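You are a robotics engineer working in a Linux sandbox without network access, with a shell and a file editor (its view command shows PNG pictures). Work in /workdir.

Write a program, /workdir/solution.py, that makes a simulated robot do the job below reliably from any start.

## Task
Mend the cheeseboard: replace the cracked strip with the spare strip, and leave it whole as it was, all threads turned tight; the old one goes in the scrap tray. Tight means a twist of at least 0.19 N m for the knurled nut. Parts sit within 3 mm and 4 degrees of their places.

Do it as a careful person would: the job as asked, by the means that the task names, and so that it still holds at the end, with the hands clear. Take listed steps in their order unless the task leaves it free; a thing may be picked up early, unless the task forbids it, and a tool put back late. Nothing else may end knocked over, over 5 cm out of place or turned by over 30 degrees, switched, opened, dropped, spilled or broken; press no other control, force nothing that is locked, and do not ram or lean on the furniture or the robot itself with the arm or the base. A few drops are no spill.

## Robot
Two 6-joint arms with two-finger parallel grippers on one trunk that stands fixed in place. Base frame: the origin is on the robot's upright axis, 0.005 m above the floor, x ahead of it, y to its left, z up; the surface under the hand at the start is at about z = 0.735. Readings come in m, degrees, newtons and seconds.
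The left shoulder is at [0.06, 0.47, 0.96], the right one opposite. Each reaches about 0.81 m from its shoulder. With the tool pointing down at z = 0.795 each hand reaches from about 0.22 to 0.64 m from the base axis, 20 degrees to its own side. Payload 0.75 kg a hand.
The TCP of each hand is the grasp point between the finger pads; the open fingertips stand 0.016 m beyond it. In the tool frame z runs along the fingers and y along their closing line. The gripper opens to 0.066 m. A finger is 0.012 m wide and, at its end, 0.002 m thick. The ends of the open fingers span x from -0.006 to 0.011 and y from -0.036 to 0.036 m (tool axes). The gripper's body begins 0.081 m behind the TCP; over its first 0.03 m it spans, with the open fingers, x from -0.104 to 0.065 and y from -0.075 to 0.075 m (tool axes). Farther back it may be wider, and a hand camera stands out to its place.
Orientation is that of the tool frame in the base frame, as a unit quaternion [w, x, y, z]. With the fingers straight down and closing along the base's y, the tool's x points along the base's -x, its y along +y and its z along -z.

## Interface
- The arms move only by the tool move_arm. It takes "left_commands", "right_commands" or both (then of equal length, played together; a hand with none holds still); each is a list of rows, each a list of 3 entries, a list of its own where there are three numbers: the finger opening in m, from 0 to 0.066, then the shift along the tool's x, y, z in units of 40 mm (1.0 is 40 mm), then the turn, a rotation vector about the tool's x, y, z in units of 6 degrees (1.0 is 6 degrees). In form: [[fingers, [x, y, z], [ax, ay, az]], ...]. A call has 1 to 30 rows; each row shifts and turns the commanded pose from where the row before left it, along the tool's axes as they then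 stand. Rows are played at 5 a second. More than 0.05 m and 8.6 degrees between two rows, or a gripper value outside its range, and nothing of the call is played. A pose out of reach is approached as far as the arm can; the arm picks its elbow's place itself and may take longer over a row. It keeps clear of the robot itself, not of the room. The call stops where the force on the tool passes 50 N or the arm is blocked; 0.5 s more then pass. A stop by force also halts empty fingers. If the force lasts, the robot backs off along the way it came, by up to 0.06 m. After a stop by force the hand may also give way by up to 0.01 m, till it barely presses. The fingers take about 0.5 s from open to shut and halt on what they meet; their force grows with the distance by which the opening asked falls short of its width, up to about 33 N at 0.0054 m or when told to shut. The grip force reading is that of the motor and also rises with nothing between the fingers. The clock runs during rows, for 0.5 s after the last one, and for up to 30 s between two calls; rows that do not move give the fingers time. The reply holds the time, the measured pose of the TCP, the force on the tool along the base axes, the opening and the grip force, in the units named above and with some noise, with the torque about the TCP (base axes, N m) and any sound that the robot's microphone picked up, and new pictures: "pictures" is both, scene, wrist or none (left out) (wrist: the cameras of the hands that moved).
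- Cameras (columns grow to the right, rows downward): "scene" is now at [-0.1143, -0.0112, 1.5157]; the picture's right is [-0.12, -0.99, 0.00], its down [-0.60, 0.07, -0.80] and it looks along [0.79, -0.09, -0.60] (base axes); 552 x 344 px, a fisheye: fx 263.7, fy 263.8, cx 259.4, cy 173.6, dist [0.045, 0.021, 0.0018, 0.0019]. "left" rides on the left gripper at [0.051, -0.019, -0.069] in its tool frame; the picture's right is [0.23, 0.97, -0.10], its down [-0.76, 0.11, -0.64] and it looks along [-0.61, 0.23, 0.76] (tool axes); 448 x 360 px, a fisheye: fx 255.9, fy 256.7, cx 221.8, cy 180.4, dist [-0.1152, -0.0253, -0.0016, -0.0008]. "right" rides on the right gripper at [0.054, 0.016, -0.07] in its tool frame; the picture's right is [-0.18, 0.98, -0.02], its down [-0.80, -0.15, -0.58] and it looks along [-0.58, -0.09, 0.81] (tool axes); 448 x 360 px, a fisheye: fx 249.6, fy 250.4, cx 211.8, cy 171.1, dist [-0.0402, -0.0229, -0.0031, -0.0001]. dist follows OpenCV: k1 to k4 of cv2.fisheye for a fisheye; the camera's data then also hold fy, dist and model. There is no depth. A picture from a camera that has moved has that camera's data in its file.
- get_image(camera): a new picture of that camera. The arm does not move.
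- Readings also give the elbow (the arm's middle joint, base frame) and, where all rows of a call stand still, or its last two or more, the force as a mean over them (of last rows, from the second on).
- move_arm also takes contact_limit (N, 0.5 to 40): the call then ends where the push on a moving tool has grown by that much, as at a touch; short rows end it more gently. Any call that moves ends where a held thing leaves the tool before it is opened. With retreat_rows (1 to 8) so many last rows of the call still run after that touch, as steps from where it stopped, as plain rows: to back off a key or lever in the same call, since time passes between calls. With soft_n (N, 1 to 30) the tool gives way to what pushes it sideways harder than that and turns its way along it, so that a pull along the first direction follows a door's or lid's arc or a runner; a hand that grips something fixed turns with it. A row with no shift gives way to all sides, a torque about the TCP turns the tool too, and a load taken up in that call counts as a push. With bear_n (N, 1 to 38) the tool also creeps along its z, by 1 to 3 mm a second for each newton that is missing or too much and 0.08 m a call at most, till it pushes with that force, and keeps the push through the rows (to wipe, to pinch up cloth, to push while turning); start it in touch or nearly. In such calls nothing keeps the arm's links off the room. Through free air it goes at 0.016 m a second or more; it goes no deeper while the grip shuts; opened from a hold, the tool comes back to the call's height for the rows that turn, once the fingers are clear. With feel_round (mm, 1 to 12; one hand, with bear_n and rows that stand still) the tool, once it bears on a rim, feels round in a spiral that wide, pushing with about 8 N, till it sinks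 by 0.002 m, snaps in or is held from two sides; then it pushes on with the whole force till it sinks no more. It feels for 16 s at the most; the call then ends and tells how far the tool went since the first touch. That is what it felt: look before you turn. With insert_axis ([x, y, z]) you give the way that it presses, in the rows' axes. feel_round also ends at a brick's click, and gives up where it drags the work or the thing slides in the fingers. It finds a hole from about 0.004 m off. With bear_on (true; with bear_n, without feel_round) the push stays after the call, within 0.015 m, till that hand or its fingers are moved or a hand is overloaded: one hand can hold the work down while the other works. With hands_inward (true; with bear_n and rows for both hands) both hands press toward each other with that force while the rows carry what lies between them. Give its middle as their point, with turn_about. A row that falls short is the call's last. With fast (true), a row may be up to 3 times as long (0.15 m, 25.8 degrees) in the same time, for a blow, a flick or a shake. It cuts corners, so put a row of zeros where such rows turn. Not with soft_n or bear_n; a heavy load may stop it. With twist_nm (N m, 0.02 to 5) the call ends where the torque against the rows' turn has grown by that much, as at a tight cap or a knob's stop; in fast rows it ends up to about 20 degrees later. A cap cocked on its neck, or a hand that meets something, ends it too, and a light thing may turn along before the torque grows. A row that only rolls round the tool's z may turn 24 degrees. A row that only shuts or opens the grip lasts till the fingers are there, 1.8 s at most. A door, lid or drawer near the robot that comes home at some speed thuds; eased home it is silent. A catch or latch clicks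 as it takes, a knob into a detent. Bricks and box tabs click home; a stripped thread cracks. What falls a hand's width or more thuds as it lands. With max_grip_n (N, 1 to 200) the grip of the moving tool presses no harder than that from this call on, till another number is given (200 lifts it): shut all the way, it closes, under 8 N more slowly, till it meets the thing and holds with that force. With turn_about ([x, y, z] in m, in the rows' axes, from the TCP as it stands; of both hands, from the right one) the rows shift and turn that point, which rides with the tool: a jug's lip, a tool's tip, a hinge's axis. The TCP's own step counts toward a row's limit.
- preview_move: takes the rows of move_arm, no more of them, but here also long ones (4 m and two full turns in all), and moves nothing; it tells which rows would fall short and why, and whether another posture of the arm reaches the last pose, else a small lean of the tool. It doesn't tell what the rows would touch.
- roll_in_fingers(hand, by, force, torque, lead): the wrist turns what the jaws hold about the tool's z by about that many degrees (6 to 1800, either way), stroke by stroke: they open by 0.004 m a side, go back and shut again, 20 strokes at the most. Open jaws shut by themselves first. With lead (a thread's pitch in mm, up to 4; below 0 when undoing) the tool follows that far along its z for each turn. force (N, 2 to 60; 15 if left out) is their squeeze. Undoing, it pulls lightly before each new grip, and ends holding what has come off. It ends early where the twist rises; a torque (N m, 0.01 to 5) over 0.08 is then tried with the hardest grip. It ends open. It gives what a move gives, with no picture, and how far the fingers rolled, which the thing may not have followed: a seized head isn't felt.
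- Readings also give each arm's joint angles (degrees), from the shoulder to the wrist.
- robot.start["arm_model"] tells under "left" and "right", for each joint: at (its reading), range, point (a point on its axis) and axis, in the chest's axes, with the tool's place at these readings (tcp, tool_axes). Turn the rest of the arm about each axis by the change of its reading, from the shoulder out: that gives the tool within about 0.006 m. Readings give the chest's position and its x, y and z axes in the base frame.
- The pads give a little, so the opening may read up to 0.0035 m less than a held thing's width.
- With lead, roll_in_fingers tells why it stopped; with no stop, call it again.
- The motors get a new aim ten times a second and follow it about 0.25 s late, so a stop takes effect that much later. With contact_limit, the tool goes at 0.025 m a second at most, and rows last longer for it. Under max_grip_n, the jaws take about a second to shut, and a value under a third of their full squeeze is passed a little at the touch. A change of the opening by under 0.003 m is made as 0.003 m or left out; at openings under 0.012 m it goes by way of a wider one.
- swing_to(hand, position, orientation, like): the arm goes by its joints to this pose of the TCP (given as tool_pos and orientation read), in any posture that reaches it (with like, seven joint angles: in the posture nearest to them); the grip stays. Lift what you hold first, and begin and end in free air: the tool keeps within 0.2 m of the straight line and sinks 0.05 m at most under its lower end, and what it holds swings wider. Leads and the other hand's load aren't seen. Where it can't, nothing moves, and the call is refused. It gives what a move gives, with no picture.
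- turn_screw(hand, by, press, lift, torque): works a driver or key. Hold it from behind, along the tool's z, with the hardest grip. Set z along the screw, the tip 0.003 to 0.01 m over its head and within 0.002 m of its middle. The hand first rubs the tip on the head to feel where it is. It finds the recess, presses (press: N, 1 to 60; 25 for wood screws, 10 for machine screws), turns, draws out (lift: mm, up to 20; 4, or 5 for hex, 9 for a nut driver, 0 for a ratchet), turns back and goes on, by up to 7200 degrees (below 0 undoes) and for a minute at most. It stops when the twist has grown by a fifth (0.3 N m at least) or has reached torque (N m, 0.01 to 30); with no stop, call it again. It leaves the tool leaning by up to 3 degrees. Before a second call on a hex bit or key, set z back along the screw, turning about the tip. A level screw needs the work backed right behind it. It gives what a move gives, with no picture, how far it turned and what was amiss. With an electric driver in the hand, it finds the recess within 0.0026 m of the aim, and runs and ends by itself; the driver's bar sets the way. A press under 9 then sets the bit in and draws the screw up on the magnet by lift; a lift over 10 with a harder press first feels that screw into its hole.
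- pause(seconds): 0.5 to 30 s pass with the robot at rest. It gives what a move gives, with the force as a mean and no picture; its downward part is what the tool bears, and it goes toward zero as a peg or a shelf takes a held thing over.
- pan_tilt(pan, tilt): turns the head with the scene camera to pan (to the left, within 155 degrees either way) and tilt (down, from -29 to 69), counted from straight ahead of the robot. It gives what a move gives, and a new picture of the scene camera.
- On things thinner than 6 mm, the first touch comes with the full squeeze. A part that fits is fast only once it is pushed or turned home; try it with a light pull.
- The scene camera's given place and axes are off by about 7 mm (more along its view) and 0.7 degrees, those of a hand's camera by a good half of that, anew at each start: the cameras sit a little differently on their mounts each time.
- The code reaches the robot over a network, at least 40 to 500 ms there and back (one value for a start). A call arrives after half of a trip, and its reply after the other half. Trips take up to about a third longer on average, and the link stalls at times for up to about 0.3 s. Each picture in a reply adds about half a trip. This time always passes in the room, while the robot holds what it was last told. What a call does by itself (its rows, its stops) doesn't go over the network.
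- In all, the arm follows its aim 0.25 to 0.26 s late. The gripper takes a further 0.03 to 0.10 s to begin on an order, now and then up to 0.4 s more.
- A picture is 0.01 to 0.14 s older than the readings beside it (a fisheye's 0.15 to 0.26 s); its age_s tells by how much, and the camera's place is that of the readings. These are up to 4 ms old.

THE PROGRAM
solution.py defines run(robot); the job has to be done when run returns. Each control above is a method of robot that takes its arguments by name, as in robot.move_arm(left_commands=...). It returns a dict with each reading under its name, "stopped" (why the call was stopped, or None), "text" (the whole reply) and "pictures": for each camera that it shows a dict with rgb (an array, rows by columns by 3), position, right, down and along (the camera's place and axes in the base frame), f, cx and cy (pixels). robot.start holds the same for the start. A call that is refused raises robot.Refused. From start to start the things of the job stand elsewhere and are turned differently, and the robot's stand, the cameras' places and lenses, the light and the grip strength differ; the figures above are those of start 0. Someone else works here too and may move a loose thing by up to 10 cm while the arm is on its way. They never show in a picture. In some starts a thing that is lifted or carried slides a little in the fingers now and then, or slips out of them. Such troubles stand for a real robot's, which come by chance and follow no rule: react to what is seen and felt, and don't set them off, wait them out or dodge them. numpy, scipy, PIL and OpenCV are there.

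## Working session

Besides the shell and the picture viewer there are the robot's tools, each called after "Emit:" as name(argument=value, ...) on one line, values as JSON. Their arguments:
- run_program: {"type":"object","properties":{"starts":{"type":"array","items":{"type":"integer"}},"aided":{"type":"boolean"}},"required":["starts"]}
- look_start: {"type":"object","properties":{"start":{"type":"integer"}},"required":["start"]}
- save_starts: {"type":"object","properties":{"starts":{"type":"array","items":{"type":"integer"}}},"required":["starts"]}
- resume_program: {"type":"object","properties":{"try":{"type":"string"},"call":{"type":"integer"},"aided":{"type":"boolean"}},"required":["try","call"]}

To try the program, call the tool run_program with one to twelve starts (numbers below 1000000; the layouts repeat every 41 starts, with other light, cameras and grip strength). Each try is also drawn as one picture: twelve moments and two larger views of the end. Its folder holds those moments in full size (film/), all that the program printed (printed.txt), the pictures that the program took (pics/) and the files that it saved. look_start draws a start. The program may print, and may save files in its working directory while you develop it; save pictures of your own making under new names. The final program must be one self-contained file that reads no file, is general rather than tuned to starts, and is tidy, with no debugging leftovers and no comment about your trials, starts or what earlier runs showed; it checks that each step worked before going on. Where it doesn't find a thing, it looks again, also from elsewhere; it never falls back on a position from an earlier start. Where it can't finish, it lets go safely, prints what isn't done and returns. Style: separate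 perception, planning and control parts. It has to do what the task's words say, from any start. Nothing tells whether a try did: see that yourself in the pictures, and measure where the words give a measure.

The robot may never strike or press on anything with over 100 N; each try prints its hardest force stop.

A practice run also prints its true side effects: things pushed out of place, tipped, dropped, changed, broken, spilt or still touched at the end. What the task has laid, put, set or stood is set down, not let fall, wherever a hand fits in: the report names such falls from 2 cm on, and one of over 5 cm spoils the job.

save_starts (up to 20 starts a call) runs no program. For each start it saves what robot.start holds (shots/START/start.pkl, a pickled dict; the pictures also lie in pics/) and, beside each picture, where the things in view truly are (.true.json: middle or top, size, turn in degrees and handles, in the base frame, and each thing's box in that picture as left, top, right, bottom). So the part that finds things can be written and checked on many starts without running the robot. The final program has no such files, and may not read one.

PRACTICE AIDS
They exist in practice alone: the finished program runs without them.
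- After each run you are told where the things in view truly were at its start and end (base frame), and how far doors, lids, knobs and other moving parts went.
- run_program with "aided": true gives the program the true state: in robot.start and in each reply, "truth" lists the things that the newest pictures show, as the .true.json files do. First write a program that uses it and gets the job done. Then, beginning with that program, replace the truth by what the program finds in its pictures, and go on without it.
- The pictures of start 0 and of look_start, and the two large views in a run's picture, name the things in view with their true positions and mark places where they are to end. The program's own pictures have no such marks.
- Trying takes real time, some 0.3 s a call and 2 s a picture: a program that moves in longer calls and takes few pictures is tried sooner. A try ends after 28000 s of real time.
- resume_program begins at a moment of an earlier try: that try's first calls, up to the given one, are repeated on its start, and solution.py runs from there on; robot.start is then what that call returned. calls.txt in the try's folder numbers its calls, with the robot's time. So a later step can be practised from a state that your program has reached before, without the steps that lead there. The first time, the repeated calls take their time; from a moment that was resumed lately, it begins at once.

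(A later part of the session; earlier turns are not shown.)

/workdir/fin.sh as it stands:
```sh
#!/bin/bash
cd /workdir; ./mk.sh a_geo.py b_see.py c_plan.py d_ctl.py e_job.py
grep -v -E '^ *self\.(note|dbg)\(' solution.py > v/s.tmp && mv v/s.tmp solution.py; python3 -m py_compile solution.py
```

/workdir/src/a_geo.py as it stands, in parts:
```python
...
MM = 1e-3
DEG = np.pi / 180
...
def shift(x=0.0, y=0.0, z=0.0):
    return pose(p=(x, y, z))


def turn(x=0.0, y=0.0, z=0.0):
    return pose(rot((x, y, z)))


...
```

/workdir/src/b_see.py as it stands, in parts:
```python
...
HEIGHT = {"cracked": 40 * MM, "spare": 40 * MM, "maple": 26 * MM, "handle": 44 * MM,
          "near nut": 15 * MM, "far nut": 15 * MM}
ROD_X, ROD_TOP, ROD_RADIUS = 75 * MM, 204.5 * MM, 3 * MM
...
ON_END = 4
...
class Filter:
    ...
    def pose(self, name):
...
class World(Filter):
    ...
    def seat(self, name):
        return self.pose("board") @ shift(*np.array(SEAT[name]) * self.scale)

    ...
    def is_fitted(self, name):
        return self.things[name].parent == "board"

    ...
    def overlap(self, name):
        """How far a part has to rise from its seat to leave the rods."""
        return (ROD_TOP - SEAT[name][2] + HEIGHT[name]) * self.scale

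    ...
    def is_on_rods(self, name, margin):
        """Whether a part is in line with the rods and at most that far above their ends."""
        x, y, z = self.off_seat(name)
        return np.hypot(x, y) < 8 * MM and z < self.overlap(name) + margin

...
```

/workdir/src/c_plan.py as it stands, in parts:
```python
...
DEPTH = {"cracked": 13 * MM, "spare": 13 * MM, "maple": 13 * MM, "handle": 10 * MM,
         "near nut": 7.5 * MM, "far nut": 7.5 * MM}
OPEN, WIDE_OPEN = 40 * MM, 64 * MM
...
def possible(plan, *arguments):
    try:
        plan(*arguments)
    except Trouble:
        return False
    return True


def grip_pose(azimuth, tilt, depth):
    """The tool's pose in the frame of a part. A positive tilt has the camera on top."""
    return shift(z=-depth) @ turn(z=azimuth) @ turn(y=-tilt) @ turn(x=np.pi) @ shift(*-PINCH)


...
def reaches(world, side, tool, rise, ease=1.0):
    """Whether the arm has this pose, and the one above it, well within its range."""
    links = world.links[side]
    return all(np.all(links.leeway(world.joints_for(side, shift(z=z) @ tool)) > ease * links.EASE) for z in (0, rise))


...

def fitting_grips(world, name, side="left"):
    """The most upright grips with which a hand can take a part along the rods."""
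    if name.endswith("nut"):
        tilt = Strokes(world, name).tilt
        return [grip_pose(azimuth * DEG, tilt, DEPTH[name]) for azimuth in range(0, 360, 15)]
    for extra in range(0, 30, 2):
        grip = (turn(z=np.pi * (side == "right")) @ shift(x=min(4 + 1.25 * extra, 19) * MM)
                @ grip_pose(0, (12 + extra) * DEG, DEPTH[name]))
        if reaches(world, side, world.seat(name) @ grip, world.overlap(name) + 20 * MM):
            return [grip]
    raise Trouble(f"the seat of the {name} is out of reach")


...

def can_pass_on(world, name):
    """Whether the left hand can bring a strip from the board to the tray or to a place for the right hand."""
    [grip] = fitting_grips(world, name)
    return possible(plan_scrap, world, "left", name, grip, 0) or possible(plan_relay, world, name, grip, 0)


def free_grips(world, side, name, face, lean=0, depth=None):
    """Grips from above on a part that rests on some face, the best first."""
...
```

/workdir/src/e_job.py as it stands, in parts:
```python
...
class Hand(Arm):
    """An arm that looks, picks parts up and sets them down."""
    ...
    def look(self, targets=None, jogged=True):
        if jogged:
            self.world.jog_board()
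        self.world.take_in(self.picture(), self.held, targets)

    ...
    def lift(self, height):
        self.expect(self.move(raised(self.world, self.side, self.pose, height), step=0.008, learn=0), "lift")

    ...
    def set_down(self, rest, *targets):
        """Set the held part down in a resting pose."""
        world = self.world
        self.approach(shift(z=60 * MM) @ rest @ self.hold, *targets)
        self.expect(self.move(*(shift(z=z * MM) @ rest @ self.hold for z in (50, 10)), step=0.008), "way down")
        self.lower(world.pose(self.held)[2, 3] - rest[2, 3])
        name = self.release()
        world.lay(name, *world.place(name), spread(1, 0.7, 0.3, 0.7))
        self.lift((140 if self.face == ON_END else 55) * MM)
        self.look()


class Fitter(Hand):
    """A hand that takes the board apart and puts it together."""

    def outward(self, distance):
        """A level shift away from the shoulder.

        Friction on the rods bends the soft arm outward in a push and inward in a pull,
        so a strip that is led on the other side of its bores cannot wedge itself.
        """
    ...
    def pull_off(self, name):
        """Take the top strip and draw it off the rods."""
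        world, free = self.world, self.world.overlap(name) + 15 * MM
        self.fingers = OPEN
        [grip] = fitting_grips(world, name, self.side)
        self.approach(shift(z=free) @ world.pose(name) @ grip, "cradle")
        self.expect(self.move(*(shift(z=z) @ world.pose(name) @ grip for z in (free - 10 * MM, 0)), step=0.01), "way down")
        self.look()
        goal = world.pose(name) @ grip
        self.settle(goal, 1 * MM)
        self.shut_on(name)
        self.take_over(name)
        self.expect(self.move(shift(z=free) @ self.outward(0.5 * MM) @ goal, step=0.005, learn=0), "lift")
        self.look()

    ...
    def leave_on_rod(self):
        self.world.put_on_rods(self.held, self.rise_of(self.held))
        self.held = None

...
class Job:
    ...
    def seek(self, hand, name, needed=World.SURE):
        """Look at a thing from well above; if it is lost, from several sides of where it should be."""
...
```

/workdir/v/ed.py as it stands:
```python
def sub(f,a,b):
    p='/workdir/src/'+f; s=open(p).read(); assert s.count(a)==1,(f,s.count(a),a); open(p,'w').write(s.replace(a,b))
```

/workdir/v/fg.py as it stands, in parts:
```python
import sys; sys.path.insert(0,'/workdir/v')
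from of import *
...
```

```bash
cd /workdir && sed -n 300,600p src/e_job.py; cat src/d_ctl.py
```

```text
            swing(azimuths[-2::-1], pressed, 0)
            self.look()
            self.note("turned", self.rise_of(name) / MM)
            if not self.comes_off(name):
                self.leave_on_rod()
                return
            swing(azimuths, free + 12 * MM, 0.7)
        raise Trouble(f"the {name} does not catch the thread")

    def twist(self, name):
        """The torque against tightening, about the axis of a nut."""
        lever = self.pose[:3, 3] - self.world.pose(name)[:3, 3]
        return self.reply[self.side + "_ft_torque"][2] + np.cross(lever, self.reply[self.side + "_wrist_force"])[2]

    def draw_tight(self, strokes):
        """Turn a seated nut on in small steps; give the highest twist beyond the arm's own friction."""
        start = strokes.middle + 20 * DEG
        self.grip_nut(strokes, start)
        self.grip(OPEN)
        for azimuth in (start + 12 * DEG, start):
            self.sweep(strokes, azimuth)
        idle, highest = self.twist(strokes.name), 0.0
        self.shut_on(strokes.name)
        for count in range(1, 9):
            if not self.sweep(strokes, start - 6 * DEG * count):
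                break
            highest = max(highest, self.twist(strokes.name) - idle)
            self.note("tight", idle, self.twist(strokes.name) - idle)
            if count >= 3 and highest > 1.7 * TIGHT:
                break
        return highest

    def screw_down(self, strokes):
        """Run a nut that is between the fingers down its rod and tighten it."""
        name, tries = strokes.name, 0
        for _ in range(int(10 * 2 * np.pi / strokes.span)):
            self.grip_nut(strokes, strokes.last)
            if self.sweep(strokes, strokes.first, twist_nm=0.14):
                continue
            twist, tries = self.draw_tight(strokes), tries + 1
            self.grip(OPEN)
            self.look()
            self.note("seated", self.rise_of(name) / MM)
            if twist > TIGHT * (1.3 if tries < 4 else 1) and self.rise_of(name) < 2.5 * MM:
                self.lift(25 * MM)
                return twist
            if tries == 5:
                break
        raise Trouble(f"the {name} does not get tight")

    def back_off(self):
        """After trouble, leave a nut on its rod and rise clear of the work."""
        name = self.held
        if name and name.endswith("nut") and self.world.is_on_rods(name, -2 * MM):
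            self.leave_on_rod()
        if not self.held:
            self.grip(max(self.fingers, OPEN))
        near = np.linalg.norm((self.pose - self.world.pose("board"))[:2, 3]) < 0.15
        clear = self.world["bench"][0] + (ROD_TOP * self.world.scale + HEIGHT.get(self.held, 0) + 0.02 if near else 0.1)
        if self.pose[2, 3] < clear:
            self.lift(clear - self.pose[2, 3])


# ======================================================================================
# The job
# ======================================================================================

class Job:
    """The steps of the repair. Each one goes on from whatever state it finds, so it can be repeated."""

    # The rounds of a search: where the head looks, if at all, and how well a picture has to bear a thing out.
    ROUNDS = (None, 0.48), ((10, 50), 0.43), ((28, 58), 0.39), ((-12, 44), 0.35)
    TRIES = 8

    def __init__(self, robot):
        self.robot, self.world = robot, World(robot.start)
        self.left, self.right = (Fitter(robot, self.world, side) for side in ("left", "right"))
        self.unplaced = set(self.world.lost)

    def use(self, hand):
        """Get the other hand out of the way."""
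        (self.right if hand is self.left else self.left).rest()
        return hand

    def seek(self, hand, name, needed=World.SURE):
        """Look at a thing from well above; if it is lost, from several sides of where it should be."""
        if not self.use(hand).held:
            hand.fingers = WIDE_OPEN
        for view in plan_views(self.world, hand.side, self.world.middle(name)):
            if name not in self.world.lost:
                return hand.approach(view, name)
            hand.travel(view)
            if self.world.search(hand.picture(), name, needed):
                return

    def examine(self, name):
        """Look closely at a part that may have toppled; tell whether it is there."""
        world, left, sights = self.world, self.use(self.left), []
        left.fingers = WIDE_OPEN
        for view in plan_near_views(world, name):
            if possible(plan_way, world, "left", view, None):
                left.travel(view)
                picture = left.picture()
                sights.append((left.reply, picture))
        return not sights or world.tell_face(name, sights)

    def find_lost(self):
        world = self.world
        world.mistaken.clear()
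        for view, needed in self.ROUNDS:
            if view and world.lost:
                self.use(self.left).rest()
                reply = self.robot.pan_tilt(pan=view[0], tilt=view[1])
                self.unplaced -= world.spot(Picture("scene", reply["pictures"]["scene"]), needed)
            before = world.fork()
            for name in list(world.things):
                if name in world.lost and not self.unplaced & {name, "cradle"}:
                    self.seek(self.right if world.middle(name)[1] < -0.08 else self.left, name, needed)
            for name in world.loose_parts():
                if world.needs_close_look(name) and not self.left.held and not self.examine(name):
                    world.lose(name, before)
        if world.lost:
            raise Trouble("cannot find the " + ", ".join(sorted(world.lost)))

    def survey(self, name):
        """See the board from several sides, which also shows how the arms and their cameras truly sit."""
        self.seek(self.right, name)
        for aside in (0, 30):
            self.use(self.left).approach(plan_close_view(self.world, aside), name)

    def park(self):
        world, left = self.world, self.left
        left.set_down(plan_parking(world, left.held, left.hold, left.face))

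    def take_off(self, name):
        left = self.use(self.left)
        if self.world.is_fitted(name) and name.endswith("nut"):
            left.unscrew(Strokes(self.world, name))
        elif self.world.is_fitted(name):
            left.pull_off(name)
        for _ in range(4):
            if left.held == name:
                return
            if left.held:
                self.park()
            self.make_room(name)
        raise Trouble(f"the {name} cannot be taken")

    def set_aside(self, name):
        self.take_off(name)
        self.park()

    def in_tray(self, name):
        world = self.world
        corners = apply(inverse(world.pose("tray")) @ world.pose(name), part_points(world, name))
        return world.things[name].parent == "bench" and np.all(np.abs(corners[:, :2]) < np.array(TRAY_HALF) * world.scale)

    def into_tray(self, hand):
        return plan_scrap(self.world, hand.side, hand.held, hand.hold, hand.face)

    def scrap(self, name):
        """Bring a strip to the tray; where the left hand cannot reach that, by way of the bench and the right hand."""
        world, left, right = self.world, self.left, self.right
        if world.is_fitted(name) and not can_pass_on(world, name):
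            self.seek(right, "cradle")
            right.pull_off(name)
        if world.is_fitted(name) or not (right.held or self.in_tray(name) or possible(plan_free_grip, world, "right", name)):
            self.take_off(name)
        if left.held and possible(self.into_tray, left):
            left.set_down(self.into_tray(left), "tray")
        elif left.held:
            left.set_down(plan_relay(world, name, left.hold, left.face))
        if not right.held and not self.in_tray(name):
            self.use(right).pick_up_anyhow(name)
        if right.held:
            right.set_down(self.into_tray(right), "tray")
        if not self.in_tray(name):
            raise Trouble(f"the {name} is not in the tray")

    def fetch(self, name):
        """Take a part with the grip that fitting it needs, if need be after making room or righting it."""
        world, left = self.world, self.left
        for _ in range(12):
            if left.held:
                self.park()
            face = world.face(name)
            grips = [righting_grip(name, face, world.scale)] if face else fitting_grips(world, name)
            if not possible(plan_grip, world, "left", name, grips):
                self.make_room(name)
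                continue
            left.pick_up(name, grips, face and righted(name, face))
            if not face:
                return
        raise Trouble(f"the {name} cannot be taken")

    def make_room(self, name):
        """Take up a part that lies badly or, if it is hemmed in, the neighbour that is most in the hand's way."""
        world = self.world
        grips = free_grips(world, "left", name, world.face(name))
        hand = apply(world.pose(name) @ grips[0], hand_points(opening_for(name, grips[0])))
        gaps = {other: clearance(hand, [box_of(world, other)]) for other in world.loose_parts()}
        gaps[name] = -1 if possible(plan_grip, world, "left", name, grips) else 5 * MM
        for other in sorted(gaps, key=gaps.get):
            if gaps[other] < 30 * MM and possible(plan_removal, world, other):
                return self.use(self.left).pick_up_anyhow(other)
        raise Trouble(f"the {name} is hemmed in or out of reach")

    def fit_strip(self, name):
        left = self.use(self.left)
        if not self.world.is_fitted(name):
            self.fetch(name)
            left.enter_rods()
            left.slide_home()

    def fit_nut(self, name):
        left, strokes = self.use(self.left), Strokes(self.world, name)
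        if self.world.is_fitted(name):
            left.come_to_nut(strokes, strokes.last)
        else:
            self.fetch(name)
            left.start_thread(strokes)
        print(f"The {name} is tight, at {left.screw_down(strokes):.2f} N m.")

    def inspect(self, name):
        """See that the scrapped strip lies in the tray and every other part sits in its place."""
        world, left = self.world, self.left
        self.seek(self.right, "tray")
        if not self.in_tray(name):
            self.scrap(name)
        self.use(left).approach(plan_close_view(world, 0), "cradle")
        for part in SEAT.keys() - {name}:
            if not world.is_fitted(part) or np.linalg.norm(world.off_seat(part)) > 3 * MM:
                raise Trouble(f"the {part} is not in its place")

    def steps(self):
        nuts = "near nut", "far nut"
        return ([(self.survey, "cradle")]
                + [(self.set_aside, name) for name in (*nuts, "handle", "maple")]
                + [(self.scrap, "cracked")]
                + [(self.fit_strip, name) for name in ("spare", "maple", "handle")]
                + [(self.fit_nut, name) for name in nuts]
                + [(self.inspect, "cracked")])

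    def attempt(self, step, name):
        """Do a step. After trouble, get clear and try again, now and then from the resting pose."""
        self.world.trusted.clear()
        for count in range(1, self.TRIES + 1):
            try:
                if count > 1:
                    self.left.back_off()
                    self.right.back_off()
                if count % 3 == 0:
                    self.use(self.left).rest()
                self.find_lost()
                return step(name)
            except (Trouble, self.robot.Refused) as trouble:
                if count == self.TRIES:
                    raise Trouble(trouble) from trouble
                print(f"Trying again, as {trouble}.")

    def withdraw(self):
        """Set down whatever the hands still hold, and take them clear of the work."""
        for hand in sorted((self.left, self.right), key=lambda hand: hand.pose[2, 3]):
            try:
                hand.back_off()
                if hand.held:
                    self.park() if hand is self.left else hand.set_down(self.into_tray(hand), "tray")
                hand.rest()
            except (Trouble, self.robot.Refused) as trouble:
                print(f"The {hand.side} hand could not withdraw, as {trouble}.")


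def run(robot):
    job = Job(robot)
    steps = job.steps()
    try:
        while steps:
            job.attempt(*steps[0])
            del steps[0]
        print("The board is mended and the cracked strip is in the tray.")
    except Trouble as trouble:
        undone = ", ".join(f"{step.__name__.replace('_', ' ')} ({name})" for step, name in steps)
        print(f"Stopped, as {trouble}. Not done: {undone}.")
    job.withdraw()
from c_plan import *


# ======================================================================================
# Control
# ======================================================================================

class Arm:
    """Moves one tool to true poses, making up for the friction in each joint."""

    def __init__(self, robot, world, side):
        self.robot, self.world, self.side = robot, world, side
        self.links = world.links[side]
        self.reply = robot.start
        self.command = read_pose(robot.start, side)
        self.fingers = 0.066
        self.offset = np.zeros(6)
        self.adrift = True

    @property
    def q(self):
        return self.world.q[self.side]

    @property
    def pose(self):
        return self.world.pose(self.side)

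    @property
    def opening(self):
        return self.world.opening[self.side]

    @property
    def is_held_up(self):
        return self.reply[self.side + "_wrist_force"][2] > 14

    def lead(self, q, way):
        """How far the aim has to lead each joint to keep it moving one way."""
        loads = self.links.loads(q)
        sag = np.array([0, 0.09, 0.3, 0, 0.05, 0]) + np.array([0, 0.151, 0, 0.6, 0.54, 0]) * loads
        friction = np.array([0.17, 0.47 + 0.073 * abs(loads[1]), 0.4, 0.17, 0.25, 0.17])
        return self.offset + (way * friction - sag) * DEG

    def play(self, commands, **options):
        """Send commanded poses as rows of move_arm; tell whether they ran without a stop."""
        aims = [self.command]
        for goal in commands:
            distance, angle = apart(aims[-1], goal)
            count = int(max(distance / 0.048, angle / (8.4 * DEG)) / (3 if options.get("fast") else 1)) + 1
            aims += [between(aims[-1], goal, (k + 1) / count) for k in range(count)]
        for first in range(0, len(aims) - 1, 30):
            some = aims[first:first + 31]
            steps = [inverse(a) @ b for a, b in zip(some, some[1:])]
            rows = [[float(self.fingers), (step[:3, 3] / 0.04).round(7).tolist(),
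                     (rotvec(step) / (6 * DEG)).round(7).tolist()] for step in steps]
            self.reply = self.robot.move_arm(**{self.side + "_commands": rows}, **options)
            self.command = some[-1]
            self.world.read(self.reply)
            if self.reply["stopped"] or "out of reach" in self.reply["text"]:
                self.command, self.adrift = self.links.forward(self.q), True
            if self.reply["stopped"]:
                return False
        return True

    def anchor(self):
        """Set the commanded pose afresh. Rows only add to it, and the robot shifts it at stops and touches."""
        command = self.links.forward(np.clip(self.q + self.lead(self.q, 0), self.links.LOW, self.links.HIGH))
        x, y, z, w = Rotation.from_matrix(command[:3, :3]).as_quat().tolist()
        try:
            self.reply = self.robot.swing_to(hand=self.side, position=command[:3, 3].tolist(),
                                             orientation=[w, x, y, z], like=self.reply[self.side + "_joint angles"])
        except self.robot.Refused:
            return
        self.world.read(self.reply)
        self.command, self.adrift = command, bool(self.reply["stopped"])

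    def track(self, path, learn=0.7, **options):
        """Lead the joints through a list of joint readings."""
        if self.adrift:
            self.anchor()
        commands, aim, at, way = [], self.links.solve(self.command), self.q, np.zeros(6)
        for q in path:
            moving = np.abs(q - at) > 0.03 * DEG
            way = np.where(moving, np.sign(q - at), way)
            at = np.where(moving | (way * (q - at) > 0), q, at)
            aim = np.where(way != 0, at + self.lead(q, way), aim)
            commands.append(self.links.forward(np.clip(aim, self.links.LOW, self.links.HIGH)))
        for command in commands[::-1]:
            distance, angle = apart(command, commands[-1])
            if distance > 15 * MM or angle > 0.3 * DEG:
                break
            command[:3, :3] = commands[-1][:3, :3]
        done = self.play(commands, **options)
        if done and not self.adrift and not self.is_held_up:
            self.offset = np.clip(self.offset + learn * np.abs(way) * (at - self.q), -2.5 * DEG, 2.5 * DEG)
        return done

    def move(self, *goals, step=0.025, **options):
        return self.track(plan_line(self.world, self.side, self.pose, goals, step), **options)

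    def hop(self, goal, learn):
        target, *above = (self.world.joints_for(self.side, shift(z=z * MM) @ goal) for z in (0, 12, 8, 5, 2.5))
        way = np.where(target - above[0] > -0.05 * DEG, 1, -1)
        self.track([above[0] - 0.4 * DEG * way] * 2 + [above[0] - 0.15 * DEG * way, *above, target], learn)

    def slide(self, *steps, **options):
        return self.play([shift(*step) @ self.command for step in steps], **options)

    def grip(self, opening, **options):
        self.fingers = opening
        self.play([self.command], **options)
```

```bash
cd /workdir && cat src/a_geo.py; cat v/rt.py
```

```text
"""Mend the cheeseboard: swap the cracked strip for the spare and tighten both nuts.

The file has five parts: geometry, perception, planning, control and the job itself.
Lengths are in metres and angles in radians unless a name says otherwise.
"""

import contextlib
import copy
import functools
import itertools

import cv2
import numpy as np
from scipy.spatial import cKDTree
from scipy.spatial.transform import Rotation

MM = 1e-3
DEG = np.pi / 180


class Trouble(Exception):
    """A step could not be done or could not be confirmed."""


# ======================================================================================
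# Geometry
# ======================================================================================

def unit(v):
    v = np.asarray(v, float)
    return v / (np.linalg.norm(v, axis=-1, keepdims=True) + 1e-12)


def rot(vector):
    return cv2.Rodrigues(np.array(vector, float))[0]


def rotvec(R):
    return Rotation.from_matrix(R[:3, :3]).as_rotvec()


def pose(R=np.eye(3), p=(0, 0, 0)):
    T = np.eye(4)
    T[:3, :3], T[:3, 3] = R[:3, :3], p
    return T


def shift(x=0.0, y=0.0, z=0.0):
    return pose(p=(x, y, z))


def turn(x=0.0, y=0.0, z=0.0):
    return pose(rot((x, y, z)))


def nudge(twist):
    return pose(rot(twist[3:]), twist[:3])


def inverse(T):
    return pose(T[:3, :3].T, -T[:3, :3].T @ T[:3, 3])


def apply(T, points):
    return np.asarray(points) @ T[:3, :3].T + T[:3, 3]


def heading(T):
    return np.arctan2(T[1, 0], T[0, 0])


def wrap(angle, period=2 * np.pi):
    return (angle + period / 2) % period - period / 2


def between(A, B, share):
    w = rotvec(A[:3, :3].T @ B[:3, :3])
    return pose(A[:3, :3] @ rot(w * share), A[:3, 3] + share * (B[:3, 3] - A[:3, 3]))


def apart(A, B):
    """Distance and angle between two poses."""
    D = inverse(A) @ B
    return np.linalg.norm(D[:3, 3]), np.linalg.norm(rotvec(D))


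def read_pose(reply, side):
    w, x, y, z = reply[side + "_orientation"]
    return pose(Rotation.from_quat([x, y, z, w]).as_matrix(), reply[side + "_tool_pos"])


class Linkage:
    """An arm as swing, shoulder, elbow, forearm roll, wrist bend and tool roll."""

    LOW = np.array([-174.5, -90, 3.5, -174.5, 7, -174.5]) * DEG
    HIGH = np.array([174.5, 81, 165, 174.5, 125.5, 174.5]) * DEG
    EASE = np.array([7, 6, 13.5, 7, 7, 5.5]) * DEG

    def __init__(self, start, side):
        model = start["arm_model"][side]
        joints = np.array([model["point"][i] for i in (1, 3, 5)] + [model["tcp"]])
        self.shoulder = joints[0] + start["chest position"]
        self.upper, self.fore, self.hand = np.linalg.norm(np.diff(joints, axis=0), axis=1)

    def frames(self, q):
        elbow = shift(*self.shoulder) @ turn(z=q[0]) @ turn(y=q[1]) @ shift(z=self.upper)
        wrist = elbow @ turn(y=q[2]) @ shift(z=self.fore) @ turn(z=q[3])
        return elbow, wrist, wrist @ turn(y=q[4]) @ shift(z=self.hand) @ turn(z=q[5])

    def forward(self, q):
        return self.frames(q)[2]

    def solve(self, T):
        """Joint angles with the elbow up and the wrist bent forward."""
        w = T[:3, 3] - self.hand * T[:3, 2] - self.shoulder
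        a, b = self.upper, self.fore
        elbow = np.arccos(np.clip((w @ w - a * a - b * b) / (2 * a * b), -1, 1))
        lift = np.arctan2(np.hypot(w[0], w[1]), w[2]) - np.arctan2(b * np.sin(elbow), a + b * np.cos(elbow))
        swing = np.arctan2(w[1], w[0])
        R = (turn(z=swing) @ turn(y=lift + elbow))[:3, :3].T @ T[:3, :3]
        return np.array([swing, lift, elbow, np.arctan2(R[1, 2], R[0, 2]),
                         np.arccos(np.clip(R[2, 2], -1, 1)), np.arctan2(R[2, 1], -R[2, 0])])

    def leeway(self, q):
        """How far each joint is from the nearer end of its range."""
        return np.minimum(q - self.LOW, self.HIGH - q)

    def loads(self, q):
        """Rough torque of the arm's own weight on each joint, in N m."""
        elbow, wrist, tool = self.frames(q)
        s, e, w = self.shoulder, elbow[:3, 3], wrist[:3, 3]
        hand = 9 * 0.08 * tool[:3, 2]
        fore = hand + 14 * (w - e)
        upper = fore + 25 * (e - s)
        axes = elbow[:3, 1], elbow[:3, 1], wrist[:3, 2], wrist[:3, 1]
        return np.array([0, *(a[1] * m[0] - a[0] * m[1] for a, m in zip(axes, (upper, fore, hand, hand))), 0])
import sys; sys.path.insert(0,'/workdir'); import os; os.chdir('/workdir')
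from rmock import *
import collections
P=builtins.print
for rng in (range(0,400),range(1000,1400)):
    c=collections.Counter()
    for seed in rng:
        R,J,W=build(seed)
        try: g=fitting_grips(W,'spare')[0]; c[(round(np.arccos(-g[2,2])/DEG))]+=1
        except Trouble: c['X']+=1
    P(c)
```

```bash
cd /workdir && cp -r src src_v4 && cat > /tmp/e1.py <<'EOF'
import sys; sys.path.insert(0,'/workdir/v')
from ed import sub
sub('c_plan.py','''def fitting_grips(world, name, side="left"):
    """The most upright grips with which a hand can take a part along the rods."""
''','''def fitting_grips(world, name):
    """The most upright grips with which the left hand can take a part along the rods, its body between them."""
''')
sub('c_plan.py','''    for extra in range(0, 30, 2):
        grip = (turn(z=np.pi * (side == "right")) @ shift(x=min(4 + 1.25 * extra, 19) * MM)
                @ grip_pose(0, (12 + extra) * DEG, DEPTH[name]))
        if reaches(world, side, world.seat(name) @ grip, world.overlap(name) + 20 * MM):
            return [grip]
''','''    for ease, steepest in ((1.0, 16), (0.3, 28)):
        for tilt in range(12, steepest + 1, 2):
            grip = shift(x=2 * (tilt - 10) * MM) @ grip_pose(0, tilt * DEG, DEPTH[name])
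            if reaches(world, "left", world.seat(name) @ grip, world.overlap(name) + 20 * MM, ease):
                return [grip]
''')
sub('c_plan.py','''def can_pass_on(world, name):
    """Whether the left hand can bring a strip from the board to the tray or to a place for the right hand."""
    [grip] = fitting_grips(world, name)
    return possible(plan_scrap, world, "left", name, grip, 0) or possible(plan_relay, world, name, grip, 0)


''','')
sub('e_job.py','''        if world.is_fitted(name) and not can_pass_on(world, name):
            self.seek(right, "cradle")
            right.pull_off(name)
''','')
sub('e_job.py','[grip] = fitting_grips(world, name, self.side)','[grip] = fitting_grips(world, name)')
sub('e_job.py','''        self.left, self.right = (Fitter(robot, self.world, side) for side in ("left", "right"))
''','''        self.left, self.right = Fitter(robot, self.world, "left"), Hand(robot, self.world, "right")
''')
EOF
python3 /tmp/e1.py; grep -n "Fitter\|Hand(" src/x_run.py mock.py rmock.py | head; OMP_NUM_THREADS=1 timeout 550 python3 v/rt.py
```

```text
mock.py:41:Fitter.comes_off=off
mock.py:44:Fitter.screw_down=sd
Counter({12: 384, 14: 5, 18: 4, 16: 2, 24: 2, 26: 1, 20: 1, 22: 1})
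Counter({12: 371, 14: 13, 16: 9, 28: 2, 18: 2, 20: 2, 22: 1})
```

```bash
cd /workdir && cat > /tmp/e2.py <<'EOF'
import sys; sys.path.insert(0,'/workdir/v')
from ed import sub
sub('e_job.py','''    def back_off(self):
        """After trouble, leave a nut on its rod and rise clear of the work."""
        name = self.held
        if name and name.endswith("nut") and self.world.is_on_rods(name, -2 * MM):
            self.leave_on_rod()
        if not self.held:
            self.grip(max(self.fingers, OPEN))
        near = np.linalg.norm((self.pose - self.world.pose("board"))[:2, 3]) < 0.15
        clear = self.world["bench"][0] + (ROD_TOP * self.world.scale + HEIGHT.get(self.held, 0) + 0.02 if near else 0.1)
        if self.pose[2, 3] < clear:
            self.lift(clear - self.pose[2, 3])
''','''    def back_off(self):
        """After trouble, a held nut that is on its rod stays there."""
        if self.held and self.held.endswith("nut") and self.world.is_on_rods(self.held, -2 * MM):
            self.leave_on_rod()
        super().back_off()
''')
sub('e_job.py','''        self.lift((140 if self.face == ON_END else 55) * MM)
        self.look()
''','''        self.lift((140 if self.face == ON_END else 55) * MM)
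        self.look()

    def back_off(self):
        """After trouble, rise clear of the work."""
        if not self.held:
            self.grip(max(self.fingers, OPEN))
        near = np.linalg.norm((self.pose - self.world.pose("board"))[:2, 3]) < 0.15
        clear = self.world["bench"][0] + (ROD_TOP * self.world.scale + HEIGHT.get(self.held, 0) + 0.02 if near else 0.1)
        if self.pose[2, 3] < clear:
            self.lift(clear - self.pose[2, 3])
''')
EOF
python3 /tmp/e2.py; grep -n "def back_off\|Fitter(robot\|can_pass_on" src/*.py; cat mockall.sh rmock.sh; cat mk.sh
```

```text
src/e_job.py:137:    def back_off(self):
src/e_job.py:359:    def back_off(self):
src/e_job.py:379:        self.left, self.right = Fitter(robot, self.world, "left"), Hand(robot, self.world, "right")
src/x_e14.py:2:def can_pass_on(w,n): return False
export OMP_NUM_THREADS=1; python3 mock.py $(seq 0 19) > v/m1.txt 2>&1 & python3 mock.py $(seq 20 39) > v/m2.txt 2>&1; wait; cat v/m1.txt v/m2.txt > v/m.txt; grep -c ' ok ' v/m.txt; grep -v ' ok ' v/m.txt
export OMP_NUM_THREADS=1; python3 rmock.py $(seq $1 2 $2) > v/r1.txt 2>&1 & python3 rmock.py $(seq $(($1+1)) 2 $2) > v/r2.txt 2>&1; wait; cat v/r1.txt v/r2.txt | sort -n > v/r.txt; grep -c ' ok ' v/r.txt; grep -v ' ok ' v/r.txt | cut -c1-330 | head -30
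#!/bin/bash
# concatenate development modules from src/ into solution.py
cd /workdir/src; cat "$@" | grep -v -E '^from [a-z]_[a-z_0-9]* import' > /workdir/solution.py
python3 -m py_compile /workdir/solution.py
```

```bash
cd /workdir && sed -n 1,480p src/b_see.py
```

```text
from a_geo import *


# ======================================================================================
# Perception: shapes. All of them share one scale factor, which is estimated.
# ======================================================================================

LENGTH, THICKNESS = 220 * MM, 22 * MM
HEIGHT = {"cracked": 40 * MM, "spare": 40 * MM, "maple": 26 * MM, "handle": 44 * MM,
          "near nut": 15 * MM, "far nut": 15 * MM}
ROD_X, ROD_TOP, ROD_RADIUS = 75 * MM, 204.5 * MM, 3 * MM
NUT_RADIUS, PITCH, THREAD = 12.4 * MM, 1.04 * MM, 6.5 * MM
TIGHT = 0.19
MAT_HALF, MAT_TOP = 140 * MM, 9 * MM
TRAY_HALF, TRAY_RIM = (135 * MM, 60 * MM), 40 * MM
LEVEL = {"board": 194 * MM, "tray": 4 * MM, "cradle": 13 * MM, "mat": MAT_TOP, "bench": 0.0}
# The middle of each part's top in the whole board, whose x runs from the near to the far rod.
SEAT = {"cracked": (0, 0, 124 * MM), "spare": (0, 0, 124 * MM), "maple": (0, 0, 150 * MM),
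        "handle": (0, 0, 194 * MM), "near nut": (-ROD_X, 0, 209 * MM), "far nut": (ROD_X, 0, 209 * MM)}
# The ways in which a part can rest: upright, rolled over by quarter turns, or on its end.
FACES = [turn(x=k * np.pi / 2) for k in range(4)] + [turn(y=np.pi / 2)]
ON_END = 4


def segment(a, b, count):
    a, b = np.array(a, float), np.array(b, float)
    share = (np.arange(count) + 0.7) / (count + 0.4)
    return np.hstack([a + share[:, None] * (b - a), np.tile(unit(b - a), (count, 1))])


def circle(x, z, radius, count):
    a = np.arange(count) * 2 * np.pi / count
    return np.c_[x + radius * np.cos(a), radius * np.sin(a), z + 0 * a, -np.sin(a), np.cos(a), 0 * a]


class Block:
    """A box. Its edges are rows of a point and a direction."""

    def __init__(self, low, high, step=4 * MM):
        self.low, self.high = np.array(low, float), np.array(high, float)
        ends = np.array([self.low, self.high])
        lines = []
        for axis in range(3):
            for corner in ((0, 0, 0), (0, 0, 1), (0, 1, 0), (0, 1, 1)):
                a = ends[np.roll(corner, axis), range(3)]
                span = self.high[axis] - self.low[axis]
                lines.append(segment(a, a + span * np.eye(3)[axis], max(1, int(span / step))))
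        self.lines = np.vstack(lines)

    def edges(self, eye):
        return self.lines

    def hides(self, eye, points):
        ray = eye - points + 1e-12
        t0, t1 = (self.low + 1e-6 - points) / ray, (self.high - 1e-6 - points) / ray
        enter, leave = np.minimum(t0, t1).max(1), np.maximum(t0, t1).min(1)
        return (leave > np.maximum(enter, 0.01)) & (enter < 1)


class Basin(Block):
    """A box that is open on top, and so is taken to hide only its own edges."""

    def edges(self, eye):
        return self.lines[~super().hides(eye, self.lines[:, :3])]

    def hides(self, eye, points):
        return np.zeros(len(points), bool)


class Drum:
    """An upright cylinder on the x axis."""

    def __init__(self, x, radius, low, high, count):
        self.x, self.radius, self.low, self.high = x, radius, low, high
        self.rims = [circle(x, z, radius, count) for z in (high, low)]

    def edges(self, eye):
        bearing = np.arctan2(eye[1], eye[0] - self.x)
        opening = np.arccos(min(1, self.radius / np.hypot(eye[1], eye[0] - self.x)))
        lines = self.rims[:1 if unit(eye - (self.x, 0, self.low))[2] > 0.45 else 2]
        for a in (bearing - opening, bearing + opening) if opening > 1 else ():
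            x, y = self.x + self.radius * np.cos(a), self.radius * np.sin(a)
            lines.append(segment((x, y, self.low), (x, y, self.high), int((self.high - self.low) / (4 * MM))))
        return np.vstack(lines)

    def hides(self, eye, points):
        ray, p = eye - points + 1e-12, points[:, :2] - (self.x, 0)
        a, b = (ray[:, :2] ** 2).sum(1), (p * ray[:, :2]).sum(1)
        square = b * b - a * ((p * p).sum(1) - (self.radius - 1e-5) ** 2)
        root = np.sqrt(np.maximum(square, 0))
        t0, t1 = (self.low - points[:, 2]) / ray[:, 2], (self.high - 1e-6 - points[:, 2]) / ray[:, 2]
        enter = np.maximum((-b - root) / a, np.minimum(t0, t1))
        leave = np.minimum((-b + root) / a, np.maximum(t0, t1))
        return (square > 0) & (leave > np.maximum(enter, 0.005)) & (enter < 1)


class Marks:
    """Edges that hide nothing, such as the rim of a bore."""

    def __init__(self, *lines):
        self.lines = np.vstack(lines)

    def edges(self, eye):
        return self.lines

    def hides(self, eye, points):
        return np.zeros(len(points), bool)


class Slot(Marks):
    """The rims of the slot in the handle, which show well only from the side."""

    def __init__(self):
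        half, radius = 37 * MM, 11 * MM
        ends = circle(0, 0, radius, 18)
        ends[:, 0] += half * np.sign(ends[:, 0])
        rim = np.vstack([ends] + [segment((-half, y, 0), (half, y, 0), 18) for y in (-radius, radius)])
        super().__init__(*(rim[:, [0, 2, 1, 3, 5, 4]] + (0, y, -23 * MM, 0, 0, 0) for y in (-THICKNESS / 2, THICKNESS / 2)))

    def edges(self, eye):
        return self.lines if abs(unit(eye)[1]) > 0.8 else self.lines[:0]


def slab(half_x, half_y, low, high, step=4 * MM):
    return Block((-half_x, -half_y, low), (half_x, half_y, high), step)


def shape_of(name):
    """The solids of a thing. Loose parts have their origin on top, the rest on the bench."""
    if name.endswith("nut"):
        return [Drum(0, NUT_RADIUS, -10 * MM, 0, 36), Drum(0, 7.5 * MM, -15 * MM, -10 * MM, 20),
                Marks(*(circle(0, z, 3.25 * MM, 12) for z in (0, -15 * MM)))]
    if name in HEIGHT:
        bores = Marks(*(circle(x, z, 3.9 * MM, 12) for x in (-ROD_X, ROD_X) for z in (0, -HEIGHT[name])))
        return [slab(LENGTH / 2, THICKNESS / 2, -HEIGHT[name], 0), bores] + [Slot()] * (name == "handle")
    if name == "board":
        levels = np.array([14, 44, 58, 84]) * MM
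        return ([slab(LENGTH / 2, THICKNESS / 2, a, b, 6 * MM) for a, b in zip(levels, levels[1:])]
                + [Drum(x, ROD_RADIUS, levels[-1], ROD_TOP - MM, 10) for x in (-ROD_X, ROD_X)])
    if name == "cradle":
        rails = (((-100, 12, 14), (100, 27.3, 32)), ((-100, -27.3, 14), (100, -12, 32)),
                 ((111, -26.3, 14), (124, 26.3, 33)), ((-124, -26.3, 14), (-111, 26.3, 33)))
        return ([slab(130.5 * MM, 58.3 * MM, 2 * MM, 11.5 * MM, 6 * MM)]
                + [Block(np.array(a) * MM, np.array(b) * MM, 12 * MM) for a, b in rails])
    if name == "mat":
        return [slab(MAT_HALF, MAT_HALF, 0, MAT_TOP, 10 * MM)]
    return [Basin(*bounds_of(name), 5 * MM)]


def bounds_of(name):
    """Two corners of a box round a thing."""
    x, y, z = {"board": (LENGTH / 2, THICKNESS / 2, ROD_TOP), "cradle": (131 * MM, 59 * MM, 33 * MM),
               "mat": (MAT_HALF, MAT_HALF, MAT_TOP), "tray": (*TRAY_HALF, TRAY_RIM)
               }.get(name, (NUT_RADIUS, NUT_RADIUS, 0) if name.endswith("nut") else (LENGTH / 2, THICKNESS / 2, 0))
    return np.array([(-x, -y, -HEIGHT.get(name, 0)), (x, y, z)])


def size_of(name, face=0):
    """Length, width and height of a part that rests on some face."""
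    return np.abs(FACES[face][:3, :3]) @ np.ptp(bounds_of(name), axis=0)


def lying(name, face, scale):
    """The pose of a resting thing over the point of the ground under its middle."""
    if name not in HEIGHT:
        return np.eye(4)
    return shift(z=size_of(name, face)[2] * scale / 2) @ FACES[face] @ shift(z=HEIGHT[name] * scale / 2)


# Corners of a finger and its slide in the tool's frame, with y counted from half the opening.
FINGER = np.array([[0.8, -0.1, 16], [10.2, -0.1, 16], [10.2, 2.5, 16], [18.6, 19.9, -25], [-23, 6.4, -50],
                   [22, 27, -42], [24, 60, -50], [24, 60, -85], [-28, 8, -85], [-28, 8, -64],
                   [26, 6, -50]]) * MM
OWN_BASE = Block((-0.3, -0.7, 0.74), (0.165, 0.7, 0.835), 1.0)


def finger_corners(opening):
    return [(FINGER + (0, opening / 2, 0)) * (1, sign, 1) for sign in (-1, 1)]


def finger_edges(opening):
    return np.vstack([segment(c[i], c[j], count) for c in finger_corners(opening)
                      for i, j, count in ((0, 4, 20), (0, 1, 3), (2, 3, 16))])


# ======================================================================================
# Perception: pictures
# ======================================================================================

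def sample(image, uv):
    """Values of an image at an array of pixel places."""
    grid = uv.reshape(len(uv), -1, 2).astype(np.float32)
    return cv2.remap(image, grid, None, cv2.INTER_LINEAR).reshape(uv.shape[:-1] + image.shape[2:])


def doubled(normal):
    """Pixel directions with their angle doubled, so that opposite ones are alike."""
    return np.c_[normal[:, 0] ** 2 - normal[:, 1] ** 2, 2 * normal[:, 0] * normal[:, 1]]


def balanced(normal):
    """Weighted edge directions, in which the few short edges of a long thing count for more."""
    wanted = doubled(normal)
    weight = 1 / (np.maximum(wanted @ wanted.T, 0).mean(1) + 0.15)
    return wanted * (weight / weight.sum())[:, None]


class Picture:
    """One fisheye picture with its lens data."""

    def __init__(self, camera, data):
        self.camera, self.rgb = camera, data["rgb"]
        self.focal = np.array([data["f"], data["fy"]])
        self.centre = np.array([data["cx"], data["cy"]])
        self.dist = np.array(data["dist"])
        axes = np.array([data["right"], data["down"], data["along"]]).T
        self.stated = pose(Rotation.from_matrix(axes).as_matrix(), data["position"])
        gain = 200 / max(np.percentile(self.rgb.max(2), 85), 40)
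        self.smooth = cv2.GaussianBlur(self.rgb.astype(np.float32) * np.float32(gain), (0, 0), 0.7)
        lit = (cv2.blur(self.rgb.max(2), (15, 15)) > 10).astype(np.float32)
        self.usable = cv2.erode(lit, np.ones((21, 21)))
        self.usable[:4] = self.usable[-4:] = self.usable[:, :4] = self.usable[:, -4:] = 0

    def project(self, points):
        """Pixel places of points given in the camera's frame."""
        radius = np.hypot(points[..., 0], points[..., 1]) + 1e-12
        angle = np.arctan2(radius, points[..., 2])
        bend = np.polyval([*self.dist[::-1], 1], np.minimum(angle, 1.15) ** 2)
        return points[..., :2] * (angle * bend / radius)[..., None] * self.focal + self.centre

    def shows(self, uv):
        return sample(self.usable, uv) > 0.99

    def rays(self):
        """The line of sight of every second pixel."""
        rows, columns = np.mgrid[0.5:self.rgb.shape[0]:2, 0.5:self.rgb.shape[1]:2]
        flat = (np.dstack([columns, rows]) - self.centre) / self.focal
        angles = np.linspace(0, 1.5, 200)
        radii = angles * np.polyval([*self.dist[::-1], 1], np.minimum(angles, 1.15) ** 2)
        angle = np.interp(np.linalg.norm(flat, axis=2), radii, angles)[..., None]
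        return np.dstack([unit(flat) * np.sin(angle), np.cos(angle)])

    def covered_by(self, solids):
        """A mask of what some solids cover. Each comes with the way from the camera's frame into its own."""
        rays = self.rays()
        mask = np.zeros(rays.shape[:2], np.uint8)
        for back, solid in solids:
            mask |= solid.hides(back[:3, 3], apply(back, 2 * rays.reshape(-1, 3))).reshape(mask.shape)
        return cv2.dilate(cv2.resize(mask, self.usable.shape[::-1]), np.ones((7, 7))) > 0

    def mask_fingers(self, tool_in_camera, opening):
        mask = np.zeros(self.usable.shape, np.uint8)
        share = np.linspace(0, 1, 9)[:, None, None, None]
        for corners in finger_corners(opening):
            for group in ((0, 1, 2, 3, 4, 5, 10), (4, 5, 6, 7, 8, 9, 10)):
                c = corners[list(group)]
                filled = (c[None, :, None] * share + c[None, None] * (1 - share)).reshape(-1, 3)
                uv = self.project(apply(tool_in_camera, filled))
                cv2.fillConvexPoly(mask, cv2.convexHull(uv.round().astype(np.int32)), 1)
        self.usable[cv2.dilate(mask, np.ones((7, 7))) > 0] = 0

    def likeness(self, name, bench):
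        """Where the colour suits a thing, given some pixel places that mostly show the bench.

        The tray is red, wood and brass are warm, and the mat is pale and cooler than the bench.
        """
        red, green, blue = cv2.split(cv2.blur(self.smooth, (3, 3)) + 3)
        if name == "tray":
            return red > 1.7 * green
        if name != "mat":
            return (red > 1.25 * blue) & (red < 2.2 * green)
        warmth = red * red / (green * blue)
        usual = np.percentile(sample(warmth, bench), 65) if len(bench) else 0
        return (warmth < max(0.7 * usual, 1.28)) & (green > 80)

    def edge_field(self):
        """Edge direction at each pixel, as a doubled angle with a length of up to one."""
        gx, gy = (cv2.Sobel(self.smooth, cv2.CV_32F, *d) / 8 for d in ((1, 0), (0, 1)))
        field = np.dstack([(gx * gx - gy * gy).sum(2), 2 * (gx * gy).sum(2)])
        return field * (self.usable / (np.linalg.norm(field, axis=2) + 100))[..., None]

    def warps(self, uv, normal):
        """Smooth shifts of edges by one pixel: the errors that neighbouring edge points have in common."""
        knots = np.mgrid[0:self.rgb.shape[1] + 1:88, 0:self.rgb.shape[0] + 1:86].reshape(2, -1).T
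        shares = unit(np.exp(-((uv[:, None] - knots) ** 2).sum(2) / 88 ** 2))
        return (shares[:, :, None] * normal[:, None]).reshape(len(uv), -1)

    def edges_near(self, uv, normal, reach):
        """Offsets along each normal at which the colour changes most, and the size of that change."""
        steps = np.arange(-reach - 1, reach + 1.01, 0.5)
        line = uv[:, None] + steps[:, None] * normal[:, None]
        along = (normal[:, ::-1] * (1, -1))[:, None]
        profile = np.mean([sample(self.smooth, line + k * along) for k in (-1.5, -0.5, 0.5, 1.5)], axis=0)
        change = np.linalg.norm(profile[:, 2:] - profile[:, :-2], axis=2)
        a, b, c = change[:, :-2], change[:, 1:-1], change[:, 2:]
        peak = (b > a) & (b >= c) & (b > 4) & self.shows(line[:, 2:-2])
        offset = steps[2:-2] + 0.25 * (a - c) / np.minimum(a - 2 * b + c, -1e-6)
        return np.where(peak, offset, 99), np.where(peak, b, 0)


# ======================================================================================
# Perception: the estimate of where everything is
# ======================================================================================

def spread(xy=0.0, z=0.0, tilt=0.0, yaw=0.0):
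    """Standard deviations of a pose, from millimetres and degrees."""
    return np.array([xy * MM, xy * MM, z * MM, tilt * DEG, tilt * DEG, yaw * DEG]) + 1e-7


class Thing:
    """A rigid thing. It hangs from a parent frame by a scaled anchor and a fixed pose."""

    def __init__(self, name, parent, anchor, local):
        self.solids = shape_of(name)
        self.parent, self.anchor, self.local = parent, np.array(anchor, float), local


class Filter:
    """A Kalman filter over the things' poses and the errors of the arms and cameras.

    Each picture is taken in by drawing the things' edges onto the edges found in it.
    """

    WOBBLE = spread(0.7, 0.7, 0.13, 0.1)
    EDGE_NOISE, SHARED_NOISE = 0.8, 0.5

    def __init__(self, start):
        self.mean, self.cov, self.index = np.zeros(0), np.zeros((0, 0)), {}
        self.things, self.links, self.mount, self.q, self.q_seen, self.opening = {}, {}, {}, {}, {}, {}
        self.lost = set()
        self.assume("scale", [1], [0.05])
        self.assume("bench", [0.74], [0.008])
        self.assume("scene lens", np.zeros(6), spread(6, 10, 0.7, 0.7))
        for side in ("left", "right"):
            self.links[side] = Linkage(start, side)
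            self.mount[side] = inverse(read_pose(start, side)) @ Picture(side, start["pictures"][side]).stated
            self.assume(side + " zero", np.zeros(6), np.array([1.5, 1, 1.2, 2.7, 2.5, 2]) * DEG)
            self.assume(side + " sag", np.zeros(6), np.array([1e-4, 0.05, 0.12, 0.4, 0.4, 1e-4]) * DEG)
            self.assume(side + " tool", (-2 * MM, 0, 0), np.full(3, 0.3 * MM))
            self.assume(side + " wobble", np.zeros(6), self.WOBBLE)
            self.assume(side + " lens", np.zeros(6), spread(2.5, 6, 0.3, 0.3))
            self.tie_fingertips(side)
        self.read(start)
        self.q_seen = dict(self.q)

    def __getitem__(self, name):
        return self.mean[self.index[name]]

    @property
    def scale(self):
        return self["scale"][0]

    def assume(self, name, mean, sd):
        """Set a block of the state afresh."""
        if name not in self.index:
            self.index[name] = len(self.mean) + np.arange(len(mean))
            self.mean = np.pad(self.mean, (0, len(mean)))
            self.cov = np.pad(self.cov, (0, len(mean)))
        i = self.index[name]
        self.mean[i] = mean
        self.cov[i] = self.cov[:, i] = 0
        self.loosen(name, sd)

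    def loosen(self, name, sd):
        i = self.index[name]
        self.cov[i, i] += np.square(sd)

    def fade(self, name, kept, sd):
        """Keep a share of what is known of a block of the state, and draw the rest anew."""
        share = np.ones(len(self.mean))
        share[self.index[name]] = kept
        self.mean, self.cov = self.mean * share, self.cov * np.outer(share, share)
        self.loosen(name, sd * np.sqrt(1 - kept ** 2))

    def tie_fingertips(self, side):
        """Whatever the errors of an arm's joints, its fingertips are within millimetres of where they are read."""
        links = self.links[side]
        point = np.array([0.38, links.shoulder[1] / 2, 0.85])
        self.q[side] = links.solve(shift(*point) @ turn(y=np.pi))
        twists = self.twists(side)
        slope = twists[:3] + np.cross(twists[3:].T, point).T
        shared = slope @ self.cov
        self.cov = self.cov - shared.T @ np.linalg.solve(shared @ slope.T + np.eye(3) * (4 * MM) ** 2, shared)

    def put(self, name, parent, local, sd, anchor=(0, 0, 0)):
        self.things[name] = Thing(name, parent, anchor, local)
        self.assume(name, np.zeros(6), sd)
        self.lost.discard(name)

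    def group(self, name):
        """A thing and all that rides on it."""
        return [name] + [rider for other, thing in self.things.items() if thing.parent == name
                         for rider in self.group(other)]

    @property
    def known(self):
        missing = {rider for name in self.lost for rider in self.group(name)}
        return [name for name in self.things if name not in missing]

    def fork(self):
        """A copy on which a guess can be tried."""
        other = copy.copy(self)
        other.__dict__ = {key: copy.copy(value) for key, value in vars(self).items()}
        return other

    def adopt(self, other):
        vars(self).update(vars(other))

    def read(self, reply):
        for side, links in self.links.items():
            self.q[side] = links.solve(read_pose(reply, side))
            self.opening[side] = reply[side + "_grip_width"]

    def tool_at(self, side, q):
        """Where the tool truly is when its joints read q."""
        links = self.links[side]
        true = links.forward(q + self[side + " zero"] + self[side + " sag"] * links.loads(q))
        return true @ shift(*self[side + " tool"]) @ nudge(self[side + " wobble"])

    def joints_for(self, side, T):
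        """The joint readings at which the tool truly is at T."""
        links = self.links[side]
        q = links.solve(T @ inverse(shift(*self[side + " tool"]) @ nudge(self[side + " wobble"]))) - self[side + " zero"]
        return q - self[side + " sag"] * links.loads(q - self[side + " sag"] * links.loads(q))

    def pose(self, name):
        if name == "bench":
            return shift(z=self["bench"][0])
        if name in self.links:
            return self.tool_at(name, self.q[name])
        if name.endswith("lens"):
            camera = name.split()[0]
            holder = self.pose(camera) if camera in self.links else np.eye(4)
            return holder @ self.mount[camera] @ nudge(self[name])
        thing = self.things[name]
        return self.pose(thing.parent) @ shift(*thing.anchor * self.scale) @ thing.local @ nudge(self[name])

    def sized(self, name):
        return self.pose(name) @ np.diag([self.scale] * 3 + [1])

    def blocks_of(self, name):
        if name in self.links:
            return [name + part for part in (" zero", " sag", " tool", " wobble")]
        if name in self.things:
            return [name, "scale"] + self.blocks_of(self.things[name].parent)
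        camera = name.split()[0]
        return [name] + (self.blocks_of(camera) if camera in self.links else [])

    def twists(self, name):
        """How a frame moves with each entry of the state, as twists in the base frame."""
        out, back = np.zeros((6, len(self.mean))), inverse(self.pose(name))
        for i in np.unique(np.concatenate([self.index[b] for b in self.blocks_of(name)])):
            self.mean[i] += 1e-6
            D = self.pose(name) @ back
            self.mean[i] -= 1e-6
            out[:, i] = np.array([*D[:3, 3], D[2, 1], D[0, 2], D[1, 0]]) / 1e-6
        return out

    def outline(self, picture, names):
        """For each named thing, those of its edge points that the picture can show unmixed."""
        lens = self.pose(picture.camera + " lens")
        things = {name: self.things[name] for name in self.known}
        frames = {name: inverse(lens) @ self.sized(name) for name in things}
        backs = {name: np.linalg.inv(T) for name, T in frames.items()}
        edges = [np.vstack([s.edges(backs[name][:3, 3]) for s in thing.solids])
                 for name, thing in things.items()]
        owner = np.repeat(list(things), [len(e) for e in edges])
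        points = np.vstack([apply(T, e[:, :3]) for T, e in zip(frames.values(), edges)])
        ways = unit(np.vstack([e[:, 3:] @ T[:3, :3].T for T, e in zip(frames.values(), edges)]))
        uv = picture.project(points)
        slant = np.linalg.norm(np.cross(ways, unit(points)), axis=1)
        keep = np.flatnonzero(picture.shows(uv) & (points[:, 2] > 0.01) & (slant > 0.25))
        for name, thing in things.items():
            for solid in thing.solids:
                keep = keep[~solid.hides(backs[name][:3, 3], apply(backs[name], points[keep]))]
        points, ways, uv = points[keep], ways[keep], uv[keep]
        along = unit(picture.project(points + 1e-4 * ways) - uv)
        i, j = cKDTree(uv).query_pairs(7, output_type="ndarray").T
        gap = uv[j] - uv[i]
        mixed = ((np.abs(gap[:, 0] * along[i, 1] - gap[:, 1] * along[i, 0]) < 2.2)
```

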